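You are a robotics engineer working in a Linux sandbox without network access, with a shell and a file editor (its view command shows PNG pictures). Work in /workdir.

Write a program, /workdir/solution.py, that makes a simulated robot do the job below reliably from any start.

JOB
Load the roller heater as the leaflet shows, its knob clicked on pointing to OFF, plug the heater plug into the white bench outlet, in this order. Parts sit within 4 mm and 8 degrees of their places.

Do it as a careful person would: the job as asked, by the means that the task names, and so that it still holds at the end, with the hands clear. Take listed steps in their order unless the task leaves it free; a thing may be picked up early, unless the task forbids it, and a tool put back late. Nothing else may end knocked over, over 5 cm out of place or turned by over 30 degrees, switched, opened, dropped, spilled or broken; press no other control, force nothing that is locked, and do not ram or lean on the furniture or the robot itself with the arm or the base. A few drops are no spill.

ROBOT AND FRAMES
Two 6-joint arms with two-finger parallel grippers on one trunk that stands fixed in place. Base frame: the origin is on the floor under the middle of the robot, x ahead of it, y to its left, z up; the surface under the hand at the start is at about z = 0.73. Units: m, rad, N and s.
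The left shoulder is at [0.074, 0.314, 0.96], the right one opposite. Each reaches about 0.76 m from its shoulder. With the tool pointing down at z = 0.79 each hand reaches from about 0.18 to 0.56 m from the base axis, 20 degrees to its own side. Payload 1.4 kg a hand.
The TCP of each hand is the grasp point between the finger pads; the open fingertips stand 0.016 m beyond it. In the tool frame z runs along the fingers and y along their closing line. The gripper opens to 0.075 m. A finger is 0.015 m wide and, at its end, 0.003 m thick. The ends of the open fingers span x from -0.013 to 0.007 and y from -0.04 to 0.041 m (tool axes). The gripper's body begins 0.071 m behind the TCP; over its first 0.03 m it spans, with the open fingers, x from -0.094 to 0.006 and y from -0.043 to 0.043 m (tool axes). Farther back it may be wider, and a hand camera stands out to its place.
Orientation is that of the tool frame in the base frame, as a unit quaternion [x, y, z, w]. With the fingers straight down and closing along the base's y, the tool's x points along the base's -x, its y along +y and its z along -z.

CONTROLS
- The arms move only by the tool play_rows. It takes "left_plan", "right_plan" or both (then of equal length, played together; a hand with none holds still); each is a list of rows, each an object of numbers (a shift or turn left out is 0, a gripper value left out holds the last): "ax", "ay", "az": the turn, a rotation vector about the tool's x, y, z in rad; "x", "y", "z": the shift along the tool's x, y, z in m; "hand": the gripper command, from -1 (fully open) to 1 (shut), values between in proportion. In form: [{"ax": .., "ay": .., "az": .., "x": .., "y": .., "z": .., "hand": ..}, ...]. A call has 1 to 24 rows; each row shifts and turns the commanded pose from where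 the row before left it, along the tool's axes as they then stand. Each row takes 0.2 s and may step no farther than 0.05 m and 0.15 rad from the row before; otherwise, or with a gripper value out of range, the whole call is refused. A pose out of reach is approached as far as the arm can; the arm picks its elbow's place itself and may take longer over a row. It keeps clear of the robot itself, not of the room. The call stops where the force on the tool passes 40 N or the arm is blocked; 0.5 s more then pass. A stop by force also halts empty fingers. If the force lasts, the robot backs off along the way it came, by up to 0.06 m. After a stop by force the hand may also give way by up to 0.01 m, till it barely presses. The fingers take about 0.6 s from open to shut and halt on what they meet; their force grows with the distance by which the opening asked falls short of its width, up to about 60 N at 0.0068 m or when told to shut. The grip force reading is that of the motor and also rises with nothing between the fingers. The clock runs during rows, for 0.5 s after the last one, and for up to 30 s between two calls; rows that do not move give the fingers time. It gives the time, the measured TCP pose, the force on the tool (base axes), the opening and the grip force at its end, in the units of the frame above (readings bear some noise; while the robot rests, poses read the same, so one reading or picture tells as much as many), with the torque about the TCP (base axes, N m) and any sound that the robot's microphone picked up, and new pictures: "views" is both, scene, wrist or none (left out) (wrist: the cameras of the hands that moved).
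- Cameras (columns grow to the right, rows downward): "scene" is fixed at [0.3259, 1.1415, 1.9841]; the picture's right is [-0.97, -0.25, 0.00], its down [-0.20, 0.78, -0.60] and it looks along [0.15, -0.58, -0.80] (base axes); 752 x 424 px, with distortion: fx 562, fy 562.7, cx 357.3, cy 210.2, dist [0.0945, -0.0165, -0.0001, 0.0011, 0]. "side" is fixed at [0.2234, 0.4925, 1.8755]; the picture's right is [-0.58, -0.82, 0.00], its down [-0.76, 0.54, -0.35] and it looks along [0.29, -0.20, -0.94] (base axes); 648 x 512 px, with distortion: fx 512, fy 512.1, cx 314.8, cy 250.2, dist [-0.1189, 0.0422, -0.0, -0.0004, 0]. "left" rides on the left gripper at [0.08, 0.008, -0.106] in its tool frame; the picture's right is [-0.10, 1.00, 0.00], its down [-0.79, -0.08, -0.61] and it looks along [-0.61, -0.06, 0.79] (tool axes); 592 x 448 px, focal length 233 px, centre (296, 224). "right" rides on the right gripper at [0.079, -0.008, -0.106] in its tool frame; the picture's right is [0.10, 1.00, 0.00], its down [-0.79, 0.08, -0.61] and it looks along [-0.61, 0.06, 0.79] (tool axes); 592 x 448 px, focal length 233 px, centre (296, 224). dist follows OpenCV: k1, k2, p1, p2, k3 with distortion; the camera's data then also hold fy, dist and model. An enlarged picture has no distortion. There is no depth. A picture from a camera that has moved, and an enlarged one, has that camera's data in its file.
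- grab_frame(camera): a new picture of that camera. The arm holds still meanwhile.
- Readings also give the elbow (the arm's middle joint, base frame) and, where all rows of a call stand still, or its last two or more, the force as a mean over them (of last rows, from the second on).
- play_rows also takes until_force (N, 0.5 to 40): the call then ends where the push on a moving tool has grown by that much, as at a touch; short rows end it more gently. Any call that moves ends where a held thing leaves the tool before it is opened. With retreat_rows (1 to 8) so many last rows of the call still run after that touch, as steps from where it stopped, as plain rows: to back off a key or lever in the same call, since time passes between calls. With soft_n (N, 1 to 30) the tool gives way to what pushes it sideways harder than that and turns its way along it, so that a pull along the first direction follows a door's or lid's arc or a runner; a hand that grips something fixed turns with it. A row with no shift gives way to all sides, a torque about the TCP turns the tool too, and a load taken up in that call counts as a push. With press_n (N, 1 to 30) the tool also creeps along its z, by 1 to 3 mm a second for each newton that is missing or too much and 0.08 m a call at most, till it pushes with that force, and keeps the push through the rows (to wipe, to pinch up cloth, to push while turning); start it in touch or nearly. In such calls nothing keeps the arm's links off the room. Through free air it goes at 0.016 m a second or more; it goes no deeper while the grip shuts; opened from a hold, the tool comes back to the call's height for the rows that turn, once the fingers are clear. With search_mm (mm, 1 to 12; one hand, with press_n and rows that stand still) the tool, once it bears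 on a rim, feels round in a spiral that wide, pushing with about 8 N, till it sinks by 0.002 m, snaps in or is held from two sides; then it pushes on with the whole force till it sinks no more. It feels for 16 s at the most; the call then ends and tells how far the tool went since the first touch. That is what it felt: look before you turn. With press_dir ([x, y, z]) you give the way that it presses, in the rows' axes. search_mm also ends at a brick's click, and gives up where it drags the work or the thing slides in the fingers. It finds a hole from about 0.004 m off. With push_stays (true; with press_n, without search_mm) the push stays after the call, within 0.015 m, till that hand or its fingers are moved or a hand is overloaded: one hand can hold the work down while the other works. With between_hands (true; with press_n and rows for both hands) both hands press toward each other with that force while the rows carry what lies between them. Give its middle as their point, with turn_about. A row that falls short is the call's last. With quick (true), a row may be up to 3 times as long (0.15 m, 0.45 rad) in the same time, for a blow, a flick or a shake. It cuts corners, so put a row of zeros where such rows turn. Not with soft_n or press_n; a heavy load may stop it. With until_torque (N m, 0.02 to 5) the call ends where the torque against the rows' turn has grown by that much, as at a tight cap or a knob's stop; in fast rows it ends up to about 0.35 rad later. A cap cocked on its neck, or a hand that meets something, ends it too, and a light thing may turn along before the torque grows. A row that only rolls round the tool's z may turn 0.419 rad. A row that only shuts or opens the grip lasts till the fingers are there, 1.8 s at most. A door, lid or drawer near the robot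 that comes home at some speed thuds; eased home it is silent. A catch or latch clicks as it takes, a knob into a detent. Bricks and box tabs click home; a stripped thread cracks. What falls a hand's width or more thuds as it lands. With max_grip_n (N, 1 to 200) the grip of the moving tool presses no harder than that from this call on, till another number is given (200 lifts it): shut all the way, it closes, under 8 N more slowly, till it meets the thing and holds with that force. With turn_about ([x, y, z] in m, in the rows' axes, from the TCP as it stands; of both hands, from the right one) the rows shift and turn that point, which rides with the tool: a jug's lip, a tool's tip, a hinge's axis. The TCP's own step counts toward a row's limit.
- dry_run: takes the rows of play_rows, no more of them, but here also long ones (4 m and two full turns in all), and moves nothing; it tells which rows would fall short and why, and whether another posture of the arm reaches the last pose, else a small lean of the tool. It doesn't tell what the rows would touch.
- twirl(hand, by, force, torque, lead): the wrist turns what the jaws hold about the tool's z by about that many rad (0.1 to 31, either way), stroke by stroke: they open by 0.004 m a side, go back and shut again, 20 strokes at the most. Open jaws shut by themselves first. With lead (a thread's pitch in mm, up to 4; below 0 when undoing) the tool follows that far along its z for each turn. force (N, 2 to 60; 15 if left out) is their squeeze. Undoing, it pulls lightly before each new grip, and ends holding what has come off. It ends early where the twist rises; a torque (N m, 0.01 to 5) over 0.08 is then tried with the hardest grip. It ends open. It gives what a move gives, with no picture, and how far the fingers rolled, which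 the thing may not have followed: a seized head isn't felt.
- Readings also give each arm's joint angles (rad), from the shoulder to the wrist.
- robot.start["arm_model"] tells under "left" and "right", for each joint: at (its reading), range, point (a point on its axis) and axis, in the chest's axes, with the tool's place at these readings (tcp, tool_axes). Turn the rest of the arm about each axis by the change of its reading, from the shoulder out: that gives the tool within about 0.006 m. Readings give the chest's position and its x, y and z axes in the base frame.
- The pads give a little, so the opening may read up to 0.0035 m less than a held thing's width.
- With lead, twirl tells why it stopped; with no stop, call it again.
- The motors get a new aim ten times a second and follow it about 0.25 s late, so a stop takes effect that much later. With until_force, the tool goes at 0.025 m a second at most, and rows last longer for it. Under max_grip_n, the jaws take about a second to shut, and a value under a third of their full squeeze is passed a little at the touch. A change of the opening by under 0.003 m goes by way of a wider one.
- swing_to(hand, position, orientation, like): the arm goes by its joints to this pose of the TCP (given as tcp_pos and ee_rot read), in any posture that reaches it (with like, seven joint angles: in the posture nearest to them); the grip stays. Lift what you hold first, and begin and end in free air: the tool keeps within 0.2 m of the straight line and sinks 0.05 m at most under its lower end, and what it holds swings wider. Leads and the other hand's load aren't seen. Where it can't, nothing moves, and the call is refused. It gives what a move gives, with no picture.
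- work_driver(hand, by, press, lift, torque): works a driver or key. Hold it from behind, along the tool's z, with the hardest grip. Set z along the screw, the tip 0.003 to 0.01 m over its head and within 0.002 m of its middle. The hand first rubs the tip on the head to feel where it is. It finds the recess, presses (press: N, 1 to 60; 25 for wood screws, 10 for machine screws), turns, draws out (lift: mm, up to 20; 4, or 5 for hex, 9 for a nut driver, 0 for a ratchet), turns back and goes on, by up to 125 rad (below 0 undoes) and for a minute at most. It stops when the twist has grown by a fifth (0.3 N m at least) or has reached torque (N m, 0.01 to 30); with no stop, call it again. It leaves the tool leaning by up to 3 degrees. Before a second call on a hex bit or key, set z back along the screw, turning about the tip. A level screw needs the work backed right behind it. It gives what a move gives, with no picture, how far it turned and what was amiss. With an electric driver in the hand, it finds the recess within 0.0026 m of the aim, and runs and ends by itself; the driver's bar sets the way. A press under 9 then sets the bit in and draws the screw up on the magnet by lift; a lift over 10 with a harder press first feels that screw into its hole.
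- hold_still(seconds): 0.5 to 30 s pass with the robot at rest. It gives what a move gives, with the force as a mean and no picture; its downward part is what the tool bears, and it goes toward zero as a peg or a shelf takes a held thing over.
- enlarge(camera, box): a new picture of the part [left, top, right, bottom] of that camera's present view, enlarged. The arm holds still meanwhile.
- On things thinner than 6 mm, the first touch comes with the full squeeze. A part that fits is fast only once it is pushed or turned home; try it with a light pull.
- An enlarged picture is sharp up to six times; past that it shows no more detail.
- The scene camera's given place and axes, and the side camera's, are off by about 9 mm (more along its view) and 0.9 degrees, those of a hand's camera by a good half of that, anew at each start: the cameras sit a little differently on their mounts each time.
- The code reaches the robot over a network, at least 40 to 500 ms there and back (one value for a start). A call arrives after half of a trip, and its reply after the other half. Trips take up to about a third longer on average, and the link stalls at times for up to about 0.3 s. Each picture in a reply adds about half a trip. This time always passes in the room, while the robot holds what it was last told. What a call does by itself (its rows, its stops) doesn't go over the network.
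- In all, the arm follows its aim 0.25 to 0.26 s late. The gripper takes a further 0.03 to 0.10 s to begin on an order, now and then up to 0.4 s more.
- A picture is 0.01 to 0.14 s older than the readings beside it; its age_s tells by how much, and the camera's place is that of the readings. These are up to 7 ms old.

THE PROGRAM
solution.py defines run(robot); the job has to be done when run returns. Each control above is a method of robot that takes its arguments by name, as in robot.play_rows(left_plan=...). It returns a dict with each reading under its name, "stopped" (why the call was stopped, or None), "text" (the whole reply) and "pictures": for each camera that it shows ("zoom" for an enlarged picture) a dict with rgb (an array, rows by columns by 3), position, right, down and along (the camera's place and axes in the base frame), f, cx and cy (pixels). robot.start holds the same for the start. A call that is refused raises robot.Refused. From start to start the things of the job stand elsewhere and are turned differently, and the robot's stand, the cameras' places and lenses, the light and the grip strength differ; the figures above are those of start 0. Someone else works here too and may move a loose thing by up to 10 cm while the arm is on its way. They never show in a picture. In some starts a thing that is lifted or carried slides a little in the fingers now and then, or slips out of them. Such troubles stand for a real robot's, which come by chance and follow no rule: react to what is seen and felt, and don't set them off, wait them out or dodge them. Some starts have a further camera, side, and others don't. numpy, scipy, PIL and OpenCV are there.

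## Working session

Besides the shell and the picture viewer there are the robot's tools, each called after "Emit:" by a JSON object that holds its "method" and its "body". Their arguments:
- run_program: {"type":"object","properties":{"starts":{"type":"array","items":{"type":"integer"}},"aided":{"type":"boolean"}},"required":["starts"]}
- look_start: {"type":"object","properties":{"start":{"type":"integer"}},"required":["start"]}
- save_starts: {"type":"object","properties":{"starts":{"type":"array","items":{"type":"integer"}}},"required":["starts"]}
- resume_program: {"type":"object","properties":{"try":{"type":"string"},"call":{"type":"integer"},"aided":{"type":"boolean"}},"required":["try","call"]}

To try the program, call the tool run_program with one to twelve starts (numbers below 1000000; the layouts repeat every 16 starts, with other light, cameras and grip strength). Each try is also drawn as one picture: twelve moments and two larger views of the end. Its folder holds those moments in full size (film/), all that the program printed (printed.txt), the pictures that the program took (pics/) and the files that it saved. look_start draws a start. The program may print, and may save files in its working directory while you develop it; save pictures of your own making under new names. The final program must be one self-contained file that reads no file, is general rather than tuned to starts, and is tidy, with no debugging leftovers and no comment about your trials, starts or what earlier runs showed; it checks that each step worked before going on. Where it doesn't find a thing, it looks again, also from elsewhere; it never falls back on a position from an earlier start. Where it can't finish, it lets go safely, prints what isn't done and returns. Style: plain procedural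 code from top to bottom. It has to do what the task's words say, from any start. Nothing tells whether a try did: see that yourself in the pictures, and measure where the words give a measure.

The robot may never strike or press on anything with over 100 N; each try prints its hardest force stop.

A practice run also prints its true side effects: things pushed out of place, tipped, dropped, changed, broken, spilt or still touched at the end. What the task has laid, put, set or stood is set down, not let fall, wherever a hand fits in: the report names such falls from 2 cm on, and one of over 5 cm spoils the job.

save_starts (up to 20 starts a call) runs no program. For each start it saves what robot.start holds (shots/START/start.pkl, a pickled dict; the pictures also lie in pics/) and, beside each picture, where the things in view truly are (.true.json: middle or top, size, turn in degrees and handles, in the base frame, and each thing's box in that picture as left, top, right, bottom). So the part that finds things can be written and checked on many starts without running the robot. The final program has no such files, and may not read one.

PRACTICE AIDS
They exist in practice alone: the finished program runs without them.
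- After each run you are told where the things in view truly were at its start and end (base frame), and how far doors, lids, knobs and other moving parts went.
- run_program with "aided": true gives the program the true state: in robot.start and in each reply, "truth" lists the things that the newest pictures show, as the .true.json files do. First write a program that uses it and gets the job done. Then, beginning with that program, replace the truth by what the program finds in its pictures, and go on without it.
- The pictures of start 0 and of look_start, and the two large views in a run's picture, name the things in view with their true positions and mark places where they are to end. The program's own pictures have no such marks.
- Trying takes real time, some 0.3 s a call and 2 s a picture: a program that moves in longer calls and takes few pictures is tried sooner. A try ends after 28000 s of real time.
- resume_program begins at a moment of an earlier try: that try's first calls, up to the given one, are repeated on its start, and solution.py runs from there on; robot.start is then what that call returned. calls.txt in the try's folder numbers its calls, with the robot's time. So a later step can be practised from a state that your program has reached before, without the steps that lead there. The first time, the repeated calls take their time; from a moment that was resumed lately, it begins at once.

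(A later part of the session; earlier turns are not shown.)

View /workdir/tmp/last.png

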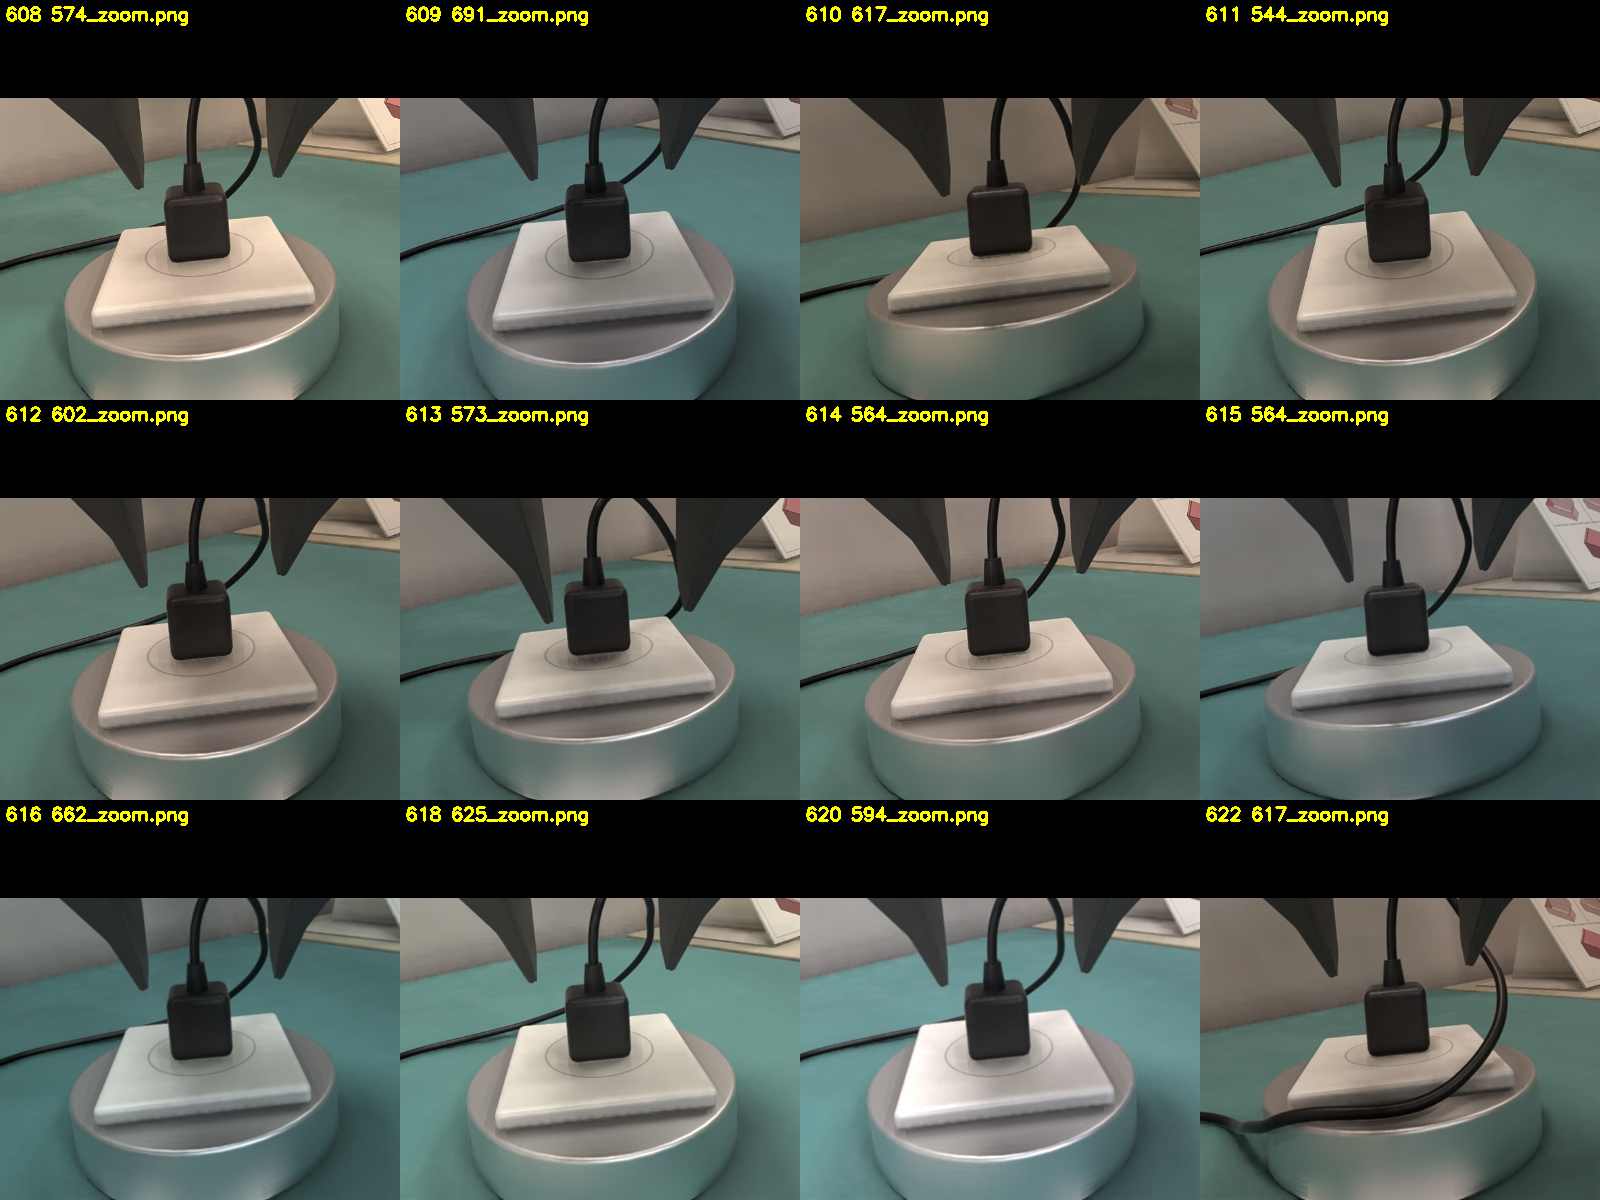

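Emit:
{"method": "run_program", "body": {"starts": [617,619,621,623,633,635,637,639,640,644,650,654]}}

```text
start 617: the program ran to its end; ended at 1115 s after 541 calls; force stops 0; side effects: none; picture: runs/047_start617/film.png
truly, at the start (base frame, m): large heated roller middle [0.385, -0.202, 0.761], turned -176.0 degrees; large heated roller middle [0.407, 0.258, 0.761], turned 107.0 degrees; large heated roller middle [0.39, 0.137, 0.761], turned 101.0 degrees; large heated roller middle [0.552, -0.24, 0.761], turned 48.0 degrees; medium heated roller middle [0.488, -0.107, 0.761], turned -125.0 degrees; medium heated roller middle [0.458, 0.091, 0.761], turned -80.0 degrees; medium heated roller middle [0.367, 0.201, 0.761], turned -149.0 degrees; medium heated roller middle [0.301, 0.158, 0.761], turned -40.0 degrees; small heated roller middle [0.311, 0.003, 0.761], turned -125.0 degrees; small heated roller middle [0.32, -0.118, 0.761], turned 42.0 degrees; small heated roller middle [0.337, 0.065, 0.761], turned -20.0 degrees; small heated roller middle [0.433, 0.034, 0.761], turned 56.0 degrees; small heated roller middle [0.429, -0.149, 0.761], turned -97.0 degrees; roller pin pot middle [0.375, 0.378, 0.752], turned 123.0 degrees; clear roller cover middle [0.597, 0.629, 0.779], turned 48.0 degrees; heat knob middle [0.426, 0.464, 0.739], turned 140.0 degrees
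truly, at the end (base frame, m): large heated roller middle [0.613, 0.301, 0.803], turned -86.0 degrees; large heated roller middle [0.593, 0.192, 0.803], turned 86.0 degrees; large heated roller middle [0.603, 0.247, 0.803], turned 171.0 degrees; large heated roller middle [0.623, 0.355, 0.803], turned 136.0 degrees; medium heated roller middle [0.57, 0.365, 0.803], turned -92.0 degrees; medium heated roller middle [0.56, 0.31, 0.803], turned -20.0 degrees; medium heated roller middle [0.54, 0.202, 0.803], turned -141.0 degrees; medium heated roller middle [0.55, 0.256, 0.803], turned 11.0 degrees; small heated roller middle [0.509, 0.292, 0.803], turned -85.0 degrees; small heated roller middle [0.517, 0.334, 0.803], turned 92.0 degrees; small heated roller middle [0.494, 0.207, 0.803], turned 10.0 degrees; small heated roller middle [0.501, 0.25, 0.803], turned 76.0 degrees; small heated roller middle [0.524, 0.376, 0.803], turned -57.0 degrees; roller pin pot middle [0.578, 0.125, 0.774], turned 152.0 degrees; clear roller cover middle [0.56, 0.281, 0.815], turned -100.0 degrees; heat knob middle [0.488, 0.142, 0.775], turned -101.0 degrees
The heater is loaded and plugged in.

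start 619: the program ran to its end; ended at 986 s after 563 calls; force stops 0; side effects: none; picture: runs/047_start619/film.png
truly, at the start (base frame, m): large heated roller middle [0.585, -0.285, 0.761], turned 70.0 degrees; large heated roller middle [0.501, -0.248, 0.761], turned -162.0 degrees; large heated roller middle [0.455, -0.016, 0.761], turned 27.0 degrees; large heated roller middle [0.395, -0.05, 0.761], turned 134.0 degrees; medium heated roller middle [0.403, 0.028, 0.761], turned -86.0 degrees; medium heated roller middle [0.534, 0.002, 0.761], turned 134.0 degrees; medium heated roller middle [0.445, -0.097, 0.761], turned 117.0 degrees; medium heated roller middle [0.479, 0.349, 0.761], turned -47.0 degrees; small heated roller middle [0.405, 0.318, 0.761], turned 3.0 degrees; small heated roller middle [0.427, 0.12, 0.761], turned -100.0 degrees; small heated roller middle [0.36, 0.107, 0.761], turned 112.0 degrees; small heated roller middle [0.337, -0.078, 0.761], turned -58.0 degrees; small heated roller middle [0.377, -0.169, 0.761], turned 17.0 degrees; roller pin pot middle [0.424, 0.47, 0.752], turned 93.0 degrees; clear roller cover middle [0.625, 0.566, 0.779], turned -131.0 degrees; heat knob middle [0.394, 0.193, 0.739], turned -31.0 degrees
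truly, at the end (base frame, m): large heated roller middle [0.658, 0.319, 0.803], turned 133.0 degrees; large heated roller middle [0.649, 0.265, 0.803], turned -133.0 degrees; large heated roller middle [0.629, 0.157, 0.803], turned 76.0 degrees; large heated roller middle [0.638, 0.212, 0.803], turned 173.0 degrees; medium heated roller middle [0.586, 0.221, 0.803], turned -67.0 degrees; medium heated roller middle [0.595, 0.275, 0.803], turned 159.0 degrees; medium heated roller middle [0.605, 0.329, 0.803], turned 156.0 degrees; medium heated roller middle [0.576, 0.167, 0.803], turned -69.0 degrees; small heated roller middle [0.529, 0.172, 0.803], turned -9.0 degrees; small heated roller middle [0.537, 0.214, 0.803], turned -92.0 degrees; small heated roller middle [0.545, 0.256, 0.803], turned 123.0 degrees; small heated roller middle [0.552, 0.299, 0.803], turned -9.0 degrees; small heated roller middle [0.56, 0.341, 0.803], turned 65.0 degrees; roller pin pot middle [0.612, 0.09, 0.774], turned 82.0 degrees; clear roller cover middle [0.595, 0.246, 0.815], turned 79.0 degrees; heat knob middle [0.524, 0.107, 0.775], turned -100.0 degrees
The heater is loaded and plugged in.

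start 621: the program ran to its end; ended at 945 s after 528 calls; force stops 0; side effects: none; picture: runs/047_start621/film.png
truly, at the start (base frame, m): large heated roller middle [0.399, -0.228, 0.761], turned 25.0 degrees; large heated roller middle [0.277, 0.124, 0.761], turned 84.0 degrees; large heated roller middle [0.368, 0.398, 0.761], turned 83.0 degrees; large heated roller middle [0.324, -0.054, 0.761], turned 33.0 degrees; medium heated roller middle [0.346, 0.102, 0.761], turned 68.0 degrees; medium heated roller middle [0.351, 0.01, 0.761], turned -66.0 degrees; medium heated roller middle [0.254, -0.023, 0.761], turned 68.0 degrees; medium heated roller middle [0.318, 0.328, 0.761], turned 161.0 degrees; small heated roller middle [0.44, 0.042, 0.761], turned 75.0 degrees; small heated roller middle [0.397, -0.06, 0.761], turned 16.0 degrees; small heated roller middle [0.318, -0.168, 0.761], turned -160.0 degrees; small heated roller middle [0.295, 0.051, 0.761], turned -148.0 degrees; small heated roller middle [0.523, -0.19, 0.761], turned -30.0 degrees; roller pin pot middle [0.391, 0.48, 0.752], turned -175.0 degrees; clear roller cover middle [0.577, 0.608, 0.779], turned -100.0 degrees; heat knob middle [0.407, 0.743, 0.739], turned -56.0 degrees
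truly, at the end (base frame, m): large heated roller middle [0.587, 0.39, 0.803], turned 146.0 degrees; large heated roller middle [0.568, 0.282, 0.803], turned -166.0 degrees; large heated roller middle [0.557, 0.228, 0.803], turned 64.0 degrees; large heated roller middle [0.578, 0.335, 0.803], turned 153.0 degrees; medium heated roller middle [0.515, 0.291, 0.803], turned 99.0 degrees; medium heated roller middle [0.524, 0.346, 0.803], turned -22.0 degrees; medium heated roller middle [0.535, 0.4, 0.803], turned 138.0 degrees; medium heated roller middle [0.504, 0.237, 0.803], turned -168.0 degrees; small heated roller middle [0.458, 0.243, 0.803], turned 96.0 degrees; small heated roller middle [0.474, 0.327, 0.803], turned 57.0 degrees; small heated roller middle [0.481, 0.369, 0.803], turned -99.0 degrees; small heated roller middle [0.466, 0.285, 0.803], turned -125.0 degrees; small heated roller middle [0.489, 0.412, 0.803], turned -19.0 degrees; roller pin pot middle [0.541, 0.161, 0.774], turned 165.0 degrees; clear roller cover middle [0.524, 0.317, 0.815], turned -101.0 degrees; heat knob middle [0.453, 0.177, 0.775], turned -100.0 degrees
The heater is loaded and plugged in.

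start 623: the program ran to its end; ended at 928 s after 528 calls; force stops 0; side effects: none; picture: runs/047_start623/film.png
truly, at the start (base frame, m): large heated roller middle [0.292, -0.116, 0.761], turned -91.0 degrees; large heated roller middle [0.405, -0.213, 0.761], turned -60.0 degrees; large heated roller middle [0.391, 0.259, 0.761], turned -162.0 degrees; large heated roller middle [0.424, -0.13, 0.761], turned 109.0 degrees; medium heated roller middle [0.383, 0.128, 0.761], turned -61.0 degrees; medium heated roller middle [0.412, 0.03, 0.761], turned -136.0 degrees; medium heated roller middle [0.441, 0.222, 0.761], turned 77.0 degrees; medium heated roller middle [0.721, 0.242, 0.761], turned -9.0 degrees; small heated roller middle [0.4, 0.375, 0.761], turned -162.0 degrees; small heated roller middle [0.481, -0.019, 0.761], turned -141.0 degrees; small heated roller middle [0.492, -0.092, 0.761], turned 174.0 degrees; small heated roller middle [0.431, 0.158, 0.761], turned 139.0 degrees; small heated roller middle [0.361, -0.037, 0.761], turned -169.0 degrees; roller pin pot middle [0.499, 0.601, 0.752], turned 141.0 degrees; clear roller cover middle [0.684, 0.702, 0.779], turned -138.0 degrees; heat knob middle [0.464, 0.325, 0.739], turned -133.0 degrees
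truly, at the end (base frame, m): large heated roller middle [0.638, 0.282, 0.803], turned -53.0 degrees; large heated roller middle [0.658, 0.39, 0.803], turned -20.0 degrees; large heated roller middle [0.628, 0.228, 0.803], turned -162.0 degrees; large heated roller middle [0.648, 0.336, 0.803], turned 121.0 degrees; medium heated roller middle [0.596, 0.345, 0.803], turned -61.0 degrees; medium heated roller middle [0.605, 0.4, 0.803], turned -106.0 degrees; medium heated roller middle [0.575, 0.238, 0.803], turned 76.0 degrees; medium heated roller middle [0.586, 0.291, 0.803], turned -42.0 degrees; small heated roller middle [0.529, 0.243, 0.803], turned 173.0 degrees; small heated roller middle [0.544, 0.327, 0.803], turned -111.0 degrees; small heated roller middle [0.56, 0.412, 0.803], turned -155.0 degrees; small heated roller middle [0.537, 0.285, 0.803], turned 139.0 degrees; small heated roller middle [0.552, 0.369, 0.803], turned -128.0 degrees; roller pin pot middle [0.612, 0.16, 0.774], turned 121.0 degrees; clear roller cover middle [0.595, 0.318, 0.815], turned 80.0 degrees; heat knob middle [0.524, 0.177, 0.775], turned -101.0 degrees
The heater is loaded and plugged in.

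start 633: the program ran to its end; ended at 946 s after 527 calls; force stops 0; side effects: none; picture: runs/047_start633/film.png
truly, at the start (base frame, m): large heated roller middle [0.385, -0.202, 0.761], turned -176.0 degrees; large heated roller middle [0.407, 0.258, 0.761], turned 107.0 degrees; large heated roller middle [0.39, 0.137, 0.761], turned 101.0 degrees; large heated roller middle [0.552, -0.24, 0.761], turned 48.0 degrees; medium heated roller middle [0.488, -0.107, 0.761], turned -125.0 degrees; medium heated roller middle [0.458, 0.091, 0.761], turned -80.0 degrees; medium heated roller middle [0.367, 0.201, 0.761], turned -149.0 degrees; medium heated roller middle [0.301, 0.158, 0.761], turned -40.0 degrees; small heated roller middle [0.311, 0.003, 0.761], turned -125.0 degrees; small heated roller middle [0.32, -0.118, 0.761], turned 42.0 degrees; small heated roller middle [0.337, 0.065, 0.761], turned -20.0 degrees; small heated roller middle [0.433, 0.034, 0.761], turned 56.0 degrees; small heated roller middle [0.429, -0.149, 0.761], turned -97.0 degrees; roller pin pot middle [0.375, 0.378, 0.752], turned 123.0 degrees; clear roller cover middle [0.597, 0.629, 0.779], turned 48.0 degrees; heat knob middle [0.426, 0.464, 0.739], turned 140.0 degrees
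truly, at the end (base frame, m): large heated roller middle [0.613, 0.301, 0.803], turned -86.0 degrees; large heated roller middle [0.593, 0.192, 0.803], turned 90.0 degrees; large heated roller middle [0.603, 0.247, 0.803], turned 111.0 degrees; large heated roller middle [0.623, 0.354, 0.803], turned 167.0 degrees; medium heated roller middle [0.57, 0.365, 0.803], turned -89.0 degrees; medium heated roller middle [0.559, 0.311, 0.803], turned -21.0 degrees; medium heated roller middle [0.54, 0.202, 0.803], turned -140.0 degrees; medium heated roller middle [0.55, 0.257, 0.803], turned 9.0 degrees; small heated roller middle [0.509, 0.291, 0.803], turned -95.0 degrees; small heated roller middle [0.517, 0.334, 0.803], turned 93.0 degrees; small heated roller middle [0.493, 0.207, 0.803], turned 10.0 degrees; small heated roller middle [0.501, 0.249, 0.803], turned 77.0 degrees; small heated roller middle [0.525, 0.376, 0.803], turned -57.0 degrees; roller pin pot middle [0.577, 0.125, 0.774], turned 153.0 degrees; clear roller cover middle [0.559, 0.283, 0.815], turned -101.0 degrees; heat knob middle [0.488, 0.142, 0.775], turned -100.0 degrees
The heater is loaded and plugged in.

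start 635: the program ran to its end; ended at 1040 s after 541 calls; force stops 0; side effects: none; picture: runs/047_start635/film.png
truly, at the start (base frame, m): large heated roller middle [0.585, -0.285, 0.761], turned 70.0 degrees; large heated roller middle [0.501, -0.248, 0.761], turned -162.0 degrees; large heated roller middle [0.455, -0.016, 0.761], turned 27.0 degrees; large heated roller middle [0.395, -0.05, 0.761], turned 134.0 degrees; medium heated roller middle [0.403, 0.028, 0.761], turned -86.0 degrees; medium heated roller middle [0.534, 0.002, 0.761], turned 134.0 degrees; medium heated roller middle [0.445, -0.097, 0.761], turned 117.0 degrees; medium heated roller middle [0.479, 0.349, 0.761], turned -47.0 degrees; small heated roller middle [0.405, 0.318, 0.761], turned 3.0 degrees; small heated roller middle [0.427, 0.12, 0.761], turned -100.0 degrees; small heated roller middle [0.36, 0.107, 0.761], turned 112.0 degrees; small heated roller middle [0.337, -0.078, 0.761], turned -58.0 degrees; small heated roller middle [0.377, -0.169, 0.761], turned 17.0 degrees; roller pin pot middle [0.424, 0.47, 0.752], turned 93.0 degrees; clear roller cover middle [0.625, 0.566, 0.779], turned -131.0 degrees; heat knob middle [0.394, 0.193, 0.739], turned -31.0 degrees
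truly, at the end (base frame, m): large heated roller middle [0.658, 0.319, 0.803], turned 109.0 degrees; large heated roller middle [0.649, 0.265, 0.803], turned -130.0 degrees; large heated roller middle [0.628, 0.158, 0.803], turned 76.0 degrees; large heated roller middle [0.638, 0.211, 0.803], turned 172.0 degrees; medium heated roller middle [0.586, 0.221, 0.803], turned -67.0 degrees; medium heated roller middle [0.595, 0.275, 0.803], turned 153.0 degrees; medium heated roller middle [0.605, 0.329, 0.803], turned 156.0 degrees; medium heated roller middle [0.575, 0.167, 0.803], turned -69.0 degrees; small heated roller middle [0.528, 0.172, 0.803], turned -9.0 degrees; small heated roller middle [0.537, 0.214, 0.803], turned -91.0 degrees; small heated roller middle [0.544, 0.257, 0.803], turned 123.0 degrees; small heated roller middle [0.552, 0.299, 0.803], turned -20.0 degrees; small heated roller middle [0.56, 0.341, 0.803], turned 65.0 degrees; roller pin pot middle [0.612, 0.091, 0.774], turned 81.0 degrees; clear roller cover middle [0.594, 0.247, 0.815], turned -100.0 degrees; heat knob middle [0.524, 0.107, 0.775], turned -100.0 degrees
The heater is loaded and plugged in.

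start 637: the program ran to its end; ended at 928 s after 484 calls; force stops 0; side effects: none; picture: runs/047_start637/film.png
truly, at the start (base frame, m): large heated roller middle [0.399, -0.228, 0.761], turned 25.0 degrees; large heated roller middle [0.277, 0.124, 0.761], turned 84.0 degrees; large heated roller middle [0.368, 0.398, 0.761], turned 83.0 degrees; large heated roller middle [0.324, -0.054, 0.761], turned 33.0 degrees; medium heated roller middle [0.346, 0.102, 0.761], turned 68.0 degrees; medium heated roller middle [0.351, 0.01, 0.761], turned -66.0 degrees; medium heated roller middle [0.254, -0.023, 0.761], turned 68.0 degrees; medium heated roller middle [0.318, 0.328, 0.761], turned 161.0 degrees; small heated roller middle [0.44, 0.042, 0.761], turned 75.0 degrees; small heated roller middle [0.397, -0.06, 0.761], turned 16.0 degrees; small heated roller middle [0.318, -0.168, 0.761], turned -160.0 degrees; small heated roller middle [0.295, 0.051, 0.761], turned -148.0 degrees; small heated roller middle [0.523, -0.19, 0.761], turned -30.0 degrees; roller pin pot middle [0.391, 0.48, 0.752], turned -175.0 degrees; clear roller cover middle [0.577, 0.608, 0.779], turned -100.0 degrees; heat knob middle [0.407, 0.743, 0.739], turned -56.0 degrees
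truly, at the end (base frame, m): large heated roller middle [0.587, 0.39, 0.803], turned 146.0 degrees; large heated roller middle [0.568, 0.282, 0.803], turned -174.0 degrees; large heated roller middle [0.558, 0.227, 0.803], turned 54.0 degrees; large heated roller middle [0.578, 0.336, 0.803], turned 155.0 degrees; medium heated roller middle [0.514, 0.292, 0.803], turned 89.0 degrees; medium heated roller middle [0.525, 0.346, 0.803], turned -25.0 degrees; medium heated roller middle [0.535, 0.399, 0.803], turned 139.0 degrees; medium heated roller middle [0.504, 0.237, 0.803], turned -168.0 degrees; small heated roller middle [0.458, 0.242, 0.803], turned 96.0 degrees; small heated roller middle [0.473, 0.327, 0.803], turned 59.0 degrees; small heated roller middle [0.481, 0.369, 0.803], turned -99.0 degrees; small heated roller middle [0.466, 0.285, 0.803], turned -108.0 degrees; small heated roller middle [0.489, 0.412, 0.803], turned -19.0 degrees; roller pin pot middle [0.542, 0.161, 0.774], turned 165.0 degrees; clear roller cover middle [0.524, 0.317, 0.815], turned -100.0 degrees; heat knob middle [0.453, 0.177, 0.775], turned -100.0 degrees
The heater is loaded and plugged in.

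start 639: the program ran to its end; ended at 888 s after 531 calls; force stops 0; side effects: none; picture: runs/047_start639/film.png
truly, at the start (base frame, m): large heated roller middle [0.292, -0.116, 0.761], turned -91.0 degrees; large heated roller middle [0.405, -0.213, 0.761], turned -60.0 degrees; large heated roller middle [0.391, 0.259, 0.761], turned -162.0 degrees; large heated roller middle [0.424, -0.13, 0.761], turned 109.0 degrees; medium heated roller middle [0.383, 0.128, 0.761], turned -61.0 degrees; medium heated roller middle [0.412, 0.03, 0.761], turned -136.0 degrees; medium heated roller middle [0.441, 0.222, 0.761], turned 77.0 degrees; medium heated roller middle [0.721, 0.242, 0.761], turned -9.0 degrees; small heated roller middle [0.4, 0.375, 0.761], turned -162.0 degrees; small heated roller middle [0.481, -0.019, 0.761], turned -141.0 degrees; small heated roller middle [0.492, -0.092, 0.761], turned 174.0 degrees; small heated roller middle [0.431, 0.158, 0.761], turned 139.0 degrees; small heated roller middle [0.361, -0.037, 0.761], turned -169.0 degrees; roller pin pot middle [0.499, 0.601, 0.752], turned 141.0 degrees; clear roller cover middle [0.684, 0.702, 0.779], turned -138.0 degrees; heat knob middle [0.464, 0.325, 0.739], turned -133.0 degrees
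truly, at the end (base frame, m): large heated roller middle [0.639, 0.282, 0.803], turned -52.0 degrees; large heated roller middle [0.658, 0.39, 0.803], turned -21.0 degrees; large heated roller middle [0.628, 0.228, 0.803], turned -162.0 degrees; large heated roller middle [0.648, 0.336, 0.803], turned 138.0 degrees; medium heated roller middle [0.596, 0.345, 0.803], turned -62.0 degrees; medium heated roller middle [0.605, 0.4, 0.803], turned -106.0 degrees; medium heated roller middle [0.576, 0.238, 0.803], turned 76.0 degrees; medium heated roller middle [0.586, 0.292, 0.803], turned -31.0 degrees; small heated roller middle [0.529, 0.242, 0.803], turned 176.0 degrees; small heated roller middle [0.544, 0.327, 0.803], turned -113.0 degrees; small heated roller middle [0.56, 0.411, 0.803], turned -157.0 degrees; small heated roller middle [0.537, 0.284, 0.803], turned 149.0 degrees; small heated roller middle [0.552, 0.369, 0.803], turned -129.0 degrees; roller pin pot middle [0.613, 0.161, 0.774], turned 121.0 degrees; clear roller cover middle [0.595, 0.317, 0.815], turned 80.0 degrees; heat knob middle [0.524, 0.177, 0.775], turned -101.0 degrees
The heater is loaded and plugged in.

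start 640: the program ran to its end; ended at 847 s after 489 calls; force stops 0; side effects: none; picture: runs/047_start640/film.png
truly, at the start (base frame, m): large heated roller middle [0.477, 0.337, 0.761], turned -142.0 degrees; large heated roller middle [0.433, 0.075, 0.761], turned -24.0 degrees; large heated roller middle [0.508, 0.097, 0.761], turned -69.0 degrees; large heated roller middle [0.436, -0.225, 0.761], turned 172.0 degrees; medium heated roller middle [0.479, -0.094, 0.761], turned 158.0 degrees; medium heated roller middle [0.441, 0.292, 0.761], turned 103.0 degrees; medium heated roller middle [0.376, 0.279, 0.761], turned 64.0 degrees; medium heated roller middle [0.454, 0.406, 0.761], turned -67.0 degrees; small heated roller middle [0.417, 0.215, 0.761], turned -25.0 degrees; small heated roller middle [0.397, -0.074, 0.761], turned -104.0 degrees; small heated roller middle [0.34, 0.004, 0.761], turned -75.0 degrees; small heated roller middle [0.335, -0.125, 0.761], turned 124.0 degrees; small heated roller middle [0.365, 0.099, 0.761], turned 174.0 degrees; roller pin pot middle [0.486, 0.692, 0.752], turned 125.0 degrees; clear roller cover middle [0.648, 0.608, 0.779], turned -100.0 degrees; heat knob middle [0.381, 0.443, 0.739], turned 22.0 degrees
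truly, at the end (base frame, m): large heated roller middle [0.628, 0.228, 0.803], turned -175.0 degrees; large heated roller middle [0.638, 0.282, 0.803], turned -18.0 degrees; large heated roller middle [0.648, 0.336, 0.803], turned -60.0 degrees; large heated roller middle [0.659, 0.39, 0.803], turned -151.0 degrees; medium heated roller middle [0.605, 0.4, 0.803], turned -165.0 degrees; medium heated roller middle [0.586, 0.291, 0.803], turned 90.0 degrees; medium heated roller middle [0.576, 0.237, 0.803], turned 61.0 degrees; medium heated roller middle [0.595, 0.345, 0.803], turned -90.0 degrees; small heated roller middle [0.529, 0.243, 0.803], turned -19.0 degrees; small heated roller middle [0.552, 0.37, 0.803], turned -68.0 degrees; small heated roller middle [0.544, 0.327, 0.803], turned -46.0 degrees; small heated roller middle [0.56, 0.412, 0.803], turned 170.0 degrees; small heated roller middle [0.537, 0.284, 0.803], turned -168.0 degrees; roller pin pot middle [0.612, 0.16, 0.774], turned 92.0 degrees; clear roller cover middle [0.594, 0.317, 0.815], turned -100.0 degrees; heat knob middle [0.524, 0.177, 0.775], turned -101.0 degrees
The heater is loaded and plugged in.

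start 644: the program ran to its end; ended at 954 s after 583 calls; force stops 0; side effects: none; picture: runs/047_start644/film.png
truly, at the start (base frame, m): large heated roller middle [0.375, 0.026, 0.761], turned -83.0 degrees; large heated roller middle [0.445, -0.233, 0.761], turned -51.0 degrees; large heated roller middle [0.312, -0.118, 0.761], turned -77.0 degrees; large heated roller middle [0.462, -0.085, 0.761], turned 112.0 degrees; medium heated roller middle [0.437, 0.097, 0.761], turned 95.0 degrees; medium heated roller middle [0.513, 0.07, 0.761], turned -110.0 degrees; medium heated roller middle [0.764, 0.182, 0.761], turned 42.0 degrees; medium heated roller middle [0.455, 0.228, 0.761], turned 167.0 degrees; small heated roller middle [0.444, 0.339, 0.761], turned -112.0 degrees; small heated roller middle [0.367, 0.136, 0.761], turned -93.0 degrees; small heated roller middle [0.496, -0.033, 0.761], turned 26.0 degrees; small heated roller middle [0.61, -0.225, 0.761], turned 69.0 degrees; small heated roller middle [0.485, -0.173, 0.761], turned 75.0 degrees; roller pin pot middle [0.455, 0.437, 0.752], turned -82.0 degrees; clear roller cover middle [0.647, 0.623, 0.779], turned -100.0 degrees; heat knob middle [0.434, 0.583, 0.739], turned 161.0 degrees
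truly, at the end (base frame, m): large heated roller middle [0.629, 0.228, 0.803], turned -47.0 degrees; large heated roller middle [0.659, 0.39, 0.803], turned -12.0 degrees; large heated roller middle [0.649, 0.336, 0.803], turned -39.0 degrees; large heated roller middle [0.638, 0.282, 0.803], turned 121.0 degrees; medium heated roller middle [0.595, 0.345, 0.803], turned 114.0 degrees; medium heated roller middle [0.605, 0.4, 0.803], turned -91.0 degrees; medium heated roller middle [0.575, 0.237, 0.803], turned 2.0 degrees; medium heated roller middle [0.585, 0.292, 0.803], turned 166.0 degrees; small heated roller middle [0.528, 0.242, 0.803], turned -123.0 degrees; small heated roller middle [0.537, 0.285, 0.803], turned -83.0 degrees; small heated roller middle [0.544, 0.327, 0.803], turned 46.0 degrees; small heated roller middle [0.56, 0.412, 0.803], turned 131.0 degrees; small heated roller middle [0.552, 0.369, 0.803], turned 114.0 degrees; roller pin pot middle [0.612, 0.161, 0.774], turned -93.0 degrees; clear roller cover middle [0.595, 0.317, 0.815], turned -100.0 degrees; heat knob middle [0.524, 0.177, 0.775], turned -100.0 degrees
The heater is loaded and plugged in.

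start 650: the program ran to its end; ended at 1039 s after 626 calls; force stops 0; side effects: none; picture: runs/047_start650/film.png
truly, at the start (base frame, m): large heated roller middle [0.361, -0.018, 0.761], turned -80.0 degrees; large heated roller middle [0.679, -0.143, 0.761], turned -29.0 degrees; large heated roller middle [0.513, 0.138, 0.761], turned -86.0 degrees; large heated roller middle [0.29, -0.078, 0.761], turned 144.0 degrees; medium heated roller middle [0.365, -0.157, 0.761], turned 72.0 degrees; medium heated roller middle [0.739, 0.278, 0.761], turned 134.0 degrees; medium heated roller middle [0.404, 0.309, 0.761], turned 17.0 degrees; medium heated roller middle [0.413, 0.233, 0.761], turned -7.0 degrees; small heated roller middle [0.461, 0.075, 0.761], turned 6.0 degrees; small heated roller middle [0.292, 0.066, 0.761], turned -112.0 degrees; small heated roller middle [0.488, -0.088, 0.761], turned -100.0 degrees; small heated roller middle [0.456, -0.017, 0.761], turned -102.0 degrees; small heated roller middle [0.466, 0.172, 0.761], turned -158.0 degrees; roller pin pot middle [0.391, 0.478, 0.752], turned -118.0 degrees; clear roller cover middle [0.585, 0.77, 0.779], turned -98.0 degrees; heat knob middle [0.416, 0.409, 0.739], turned -53.0 degrees
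truly, at the end (base frame, m): large heated roller middle [0.638, 0.353, 0.803], turned -40.0 degrees; large heated roller middle [0.659, 0.461, 0.803], turned 32.0 degrees; large heated roller middle [0.628, 0.299, 0.803], turned -71.0 degrees; large heated roller middle [0.648, 0.407, 0.803], turned -162.0 degrees; medium heated roller middle [0.605, 0.471, 0.803], turned 133.0 degrees; medium heated roller middle [0.596, 0.416, 0.803], turned 128.0 degrees; medium heated roller middle [0.576, 0.308, 0.803], turned 6.0 degrees; medium heated roller middle [0.586, 0.362, 0.803], turned -1.0 degrees; small heated roller middle [0.537, 0.355, 0.803], turned 26.0 degrees; small heated roller middle [0.544, 0.398, 0.803], turned -61.0 degrees; small heated roller middle [0.552, 0.44, 0.803], turned -69.0 degrees; small heated roller middle [0.559, 0.482, 0.803], turned 27.0 degrees; small heated roller middle [0.528, 0.313, 0.803], turned -139.0 degrees; roller pin pot middle [0.612, 0.231, 0.774], turned -127.0 degrees; clear roller cover middle [0.594, 0.389, 0.815], turned 80.0 degrees; heat knob middle [0.524, 0.248, 0.775], turned -100.0 degrees
The heater is loaded and plugged in.

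start 654: the program ran to its end; ended at 1133 s after 581 calls; force stops 0; side effects: none; picture: runs/047_start654/film.png
truly, at the start (base frame, m): large heated roller middle [0.449, -0.087, 0.761], turned -82.0 degrees; large heated roller middle [0.399, 0.068, 0.761], turned -102.0 degrees; large heated roller middle [0.441, 0.253, 0.761], turned -166.0 degrees; large heated roller middle [0.481, -0.173, 0.761], turned -21.0 degrees; medium heated roller middle [0.388, -0.284, 0.761], turned 45.0 degrees; medium heated roller middle [0.363, -0.062, 0.761], turned 136.0 degrees; medium heated roller middle [0.32, -0.17, 0.761], turned -4.0 degrees; medium heated roller middle [0.781, 0.141, 0.761], turned 104.0 degrees; small heated roller middle [0.395, -0.209, 0.761], turned 153.0 degrees; small heated roller middle [0.495, 0.062, 0.761], turned -77.0 degrees; small heated roller middle [0.598, -0.291, 0.761], turned 57.0 degrees; small heated roller middle [0.388, -0.113, 0.761], turned -109.0 degrees; small heated roller middle [0.402, 0.164, 0.761], turned -126.0 degrees; roller pin pot middle [0.457, 0.365, 0.752], turned 82.0 degrees; clear roller cover middle [0.605, 0.566, 0.779], turned -127.0 degrees; heat knob middle [0.44, 0.474, 0.739], turned 53.0 degrees
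truly, at the end (base frame, m): large heated roller middle [0.648, 0.266, 0.803], turned -43.0 degrees; large heated roller middle [0.638, 0.211, 0.803], turned -91.0 degrees; large heated roller middle [0.628, 0.157, 0.803], turned -177.0 degrees; large heated roller middle [0.658, 0.319, 0.803], turned 16.0 degrees; medium heated roller middle [0.606, 0.329, 0.803], turned 104.0 degrees; medium heated roller middle [0.586, 0.221, 0.803], turned 164.0 degrees; medium heated roller middle [0.595, 0.275, 0.803], turned 45.0 degrees; medium heated roller middle [0.576, 0.167, 0.803], turned 64.0 degrees; small heated roller middle [0.552, 0.299, 0.803], turned -167.0 degrees; small heated roller middle [0.537, 0.214, 0.803], turned -58.0 degrees; small heated roller middle [0.56, 0.341, 0.803], turned 125.0 degrees; small heated roller middle [0.545, 0.256, 0.803], turned -70.0 degrees; small heated roller middle [0.529, 0.172, 0.803], turned -117.0 degrees; roller pin pot middle [0.613, 0.09, 0.774], turned 81.0 degrees; clear roller cover middle [0.595, 0.248, 0.815], turned 80.0 degrees; heat knob middle [0.524, 0.107, 0.775], turned -100.0 degrees
The heater is loaded and plugged in.
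```

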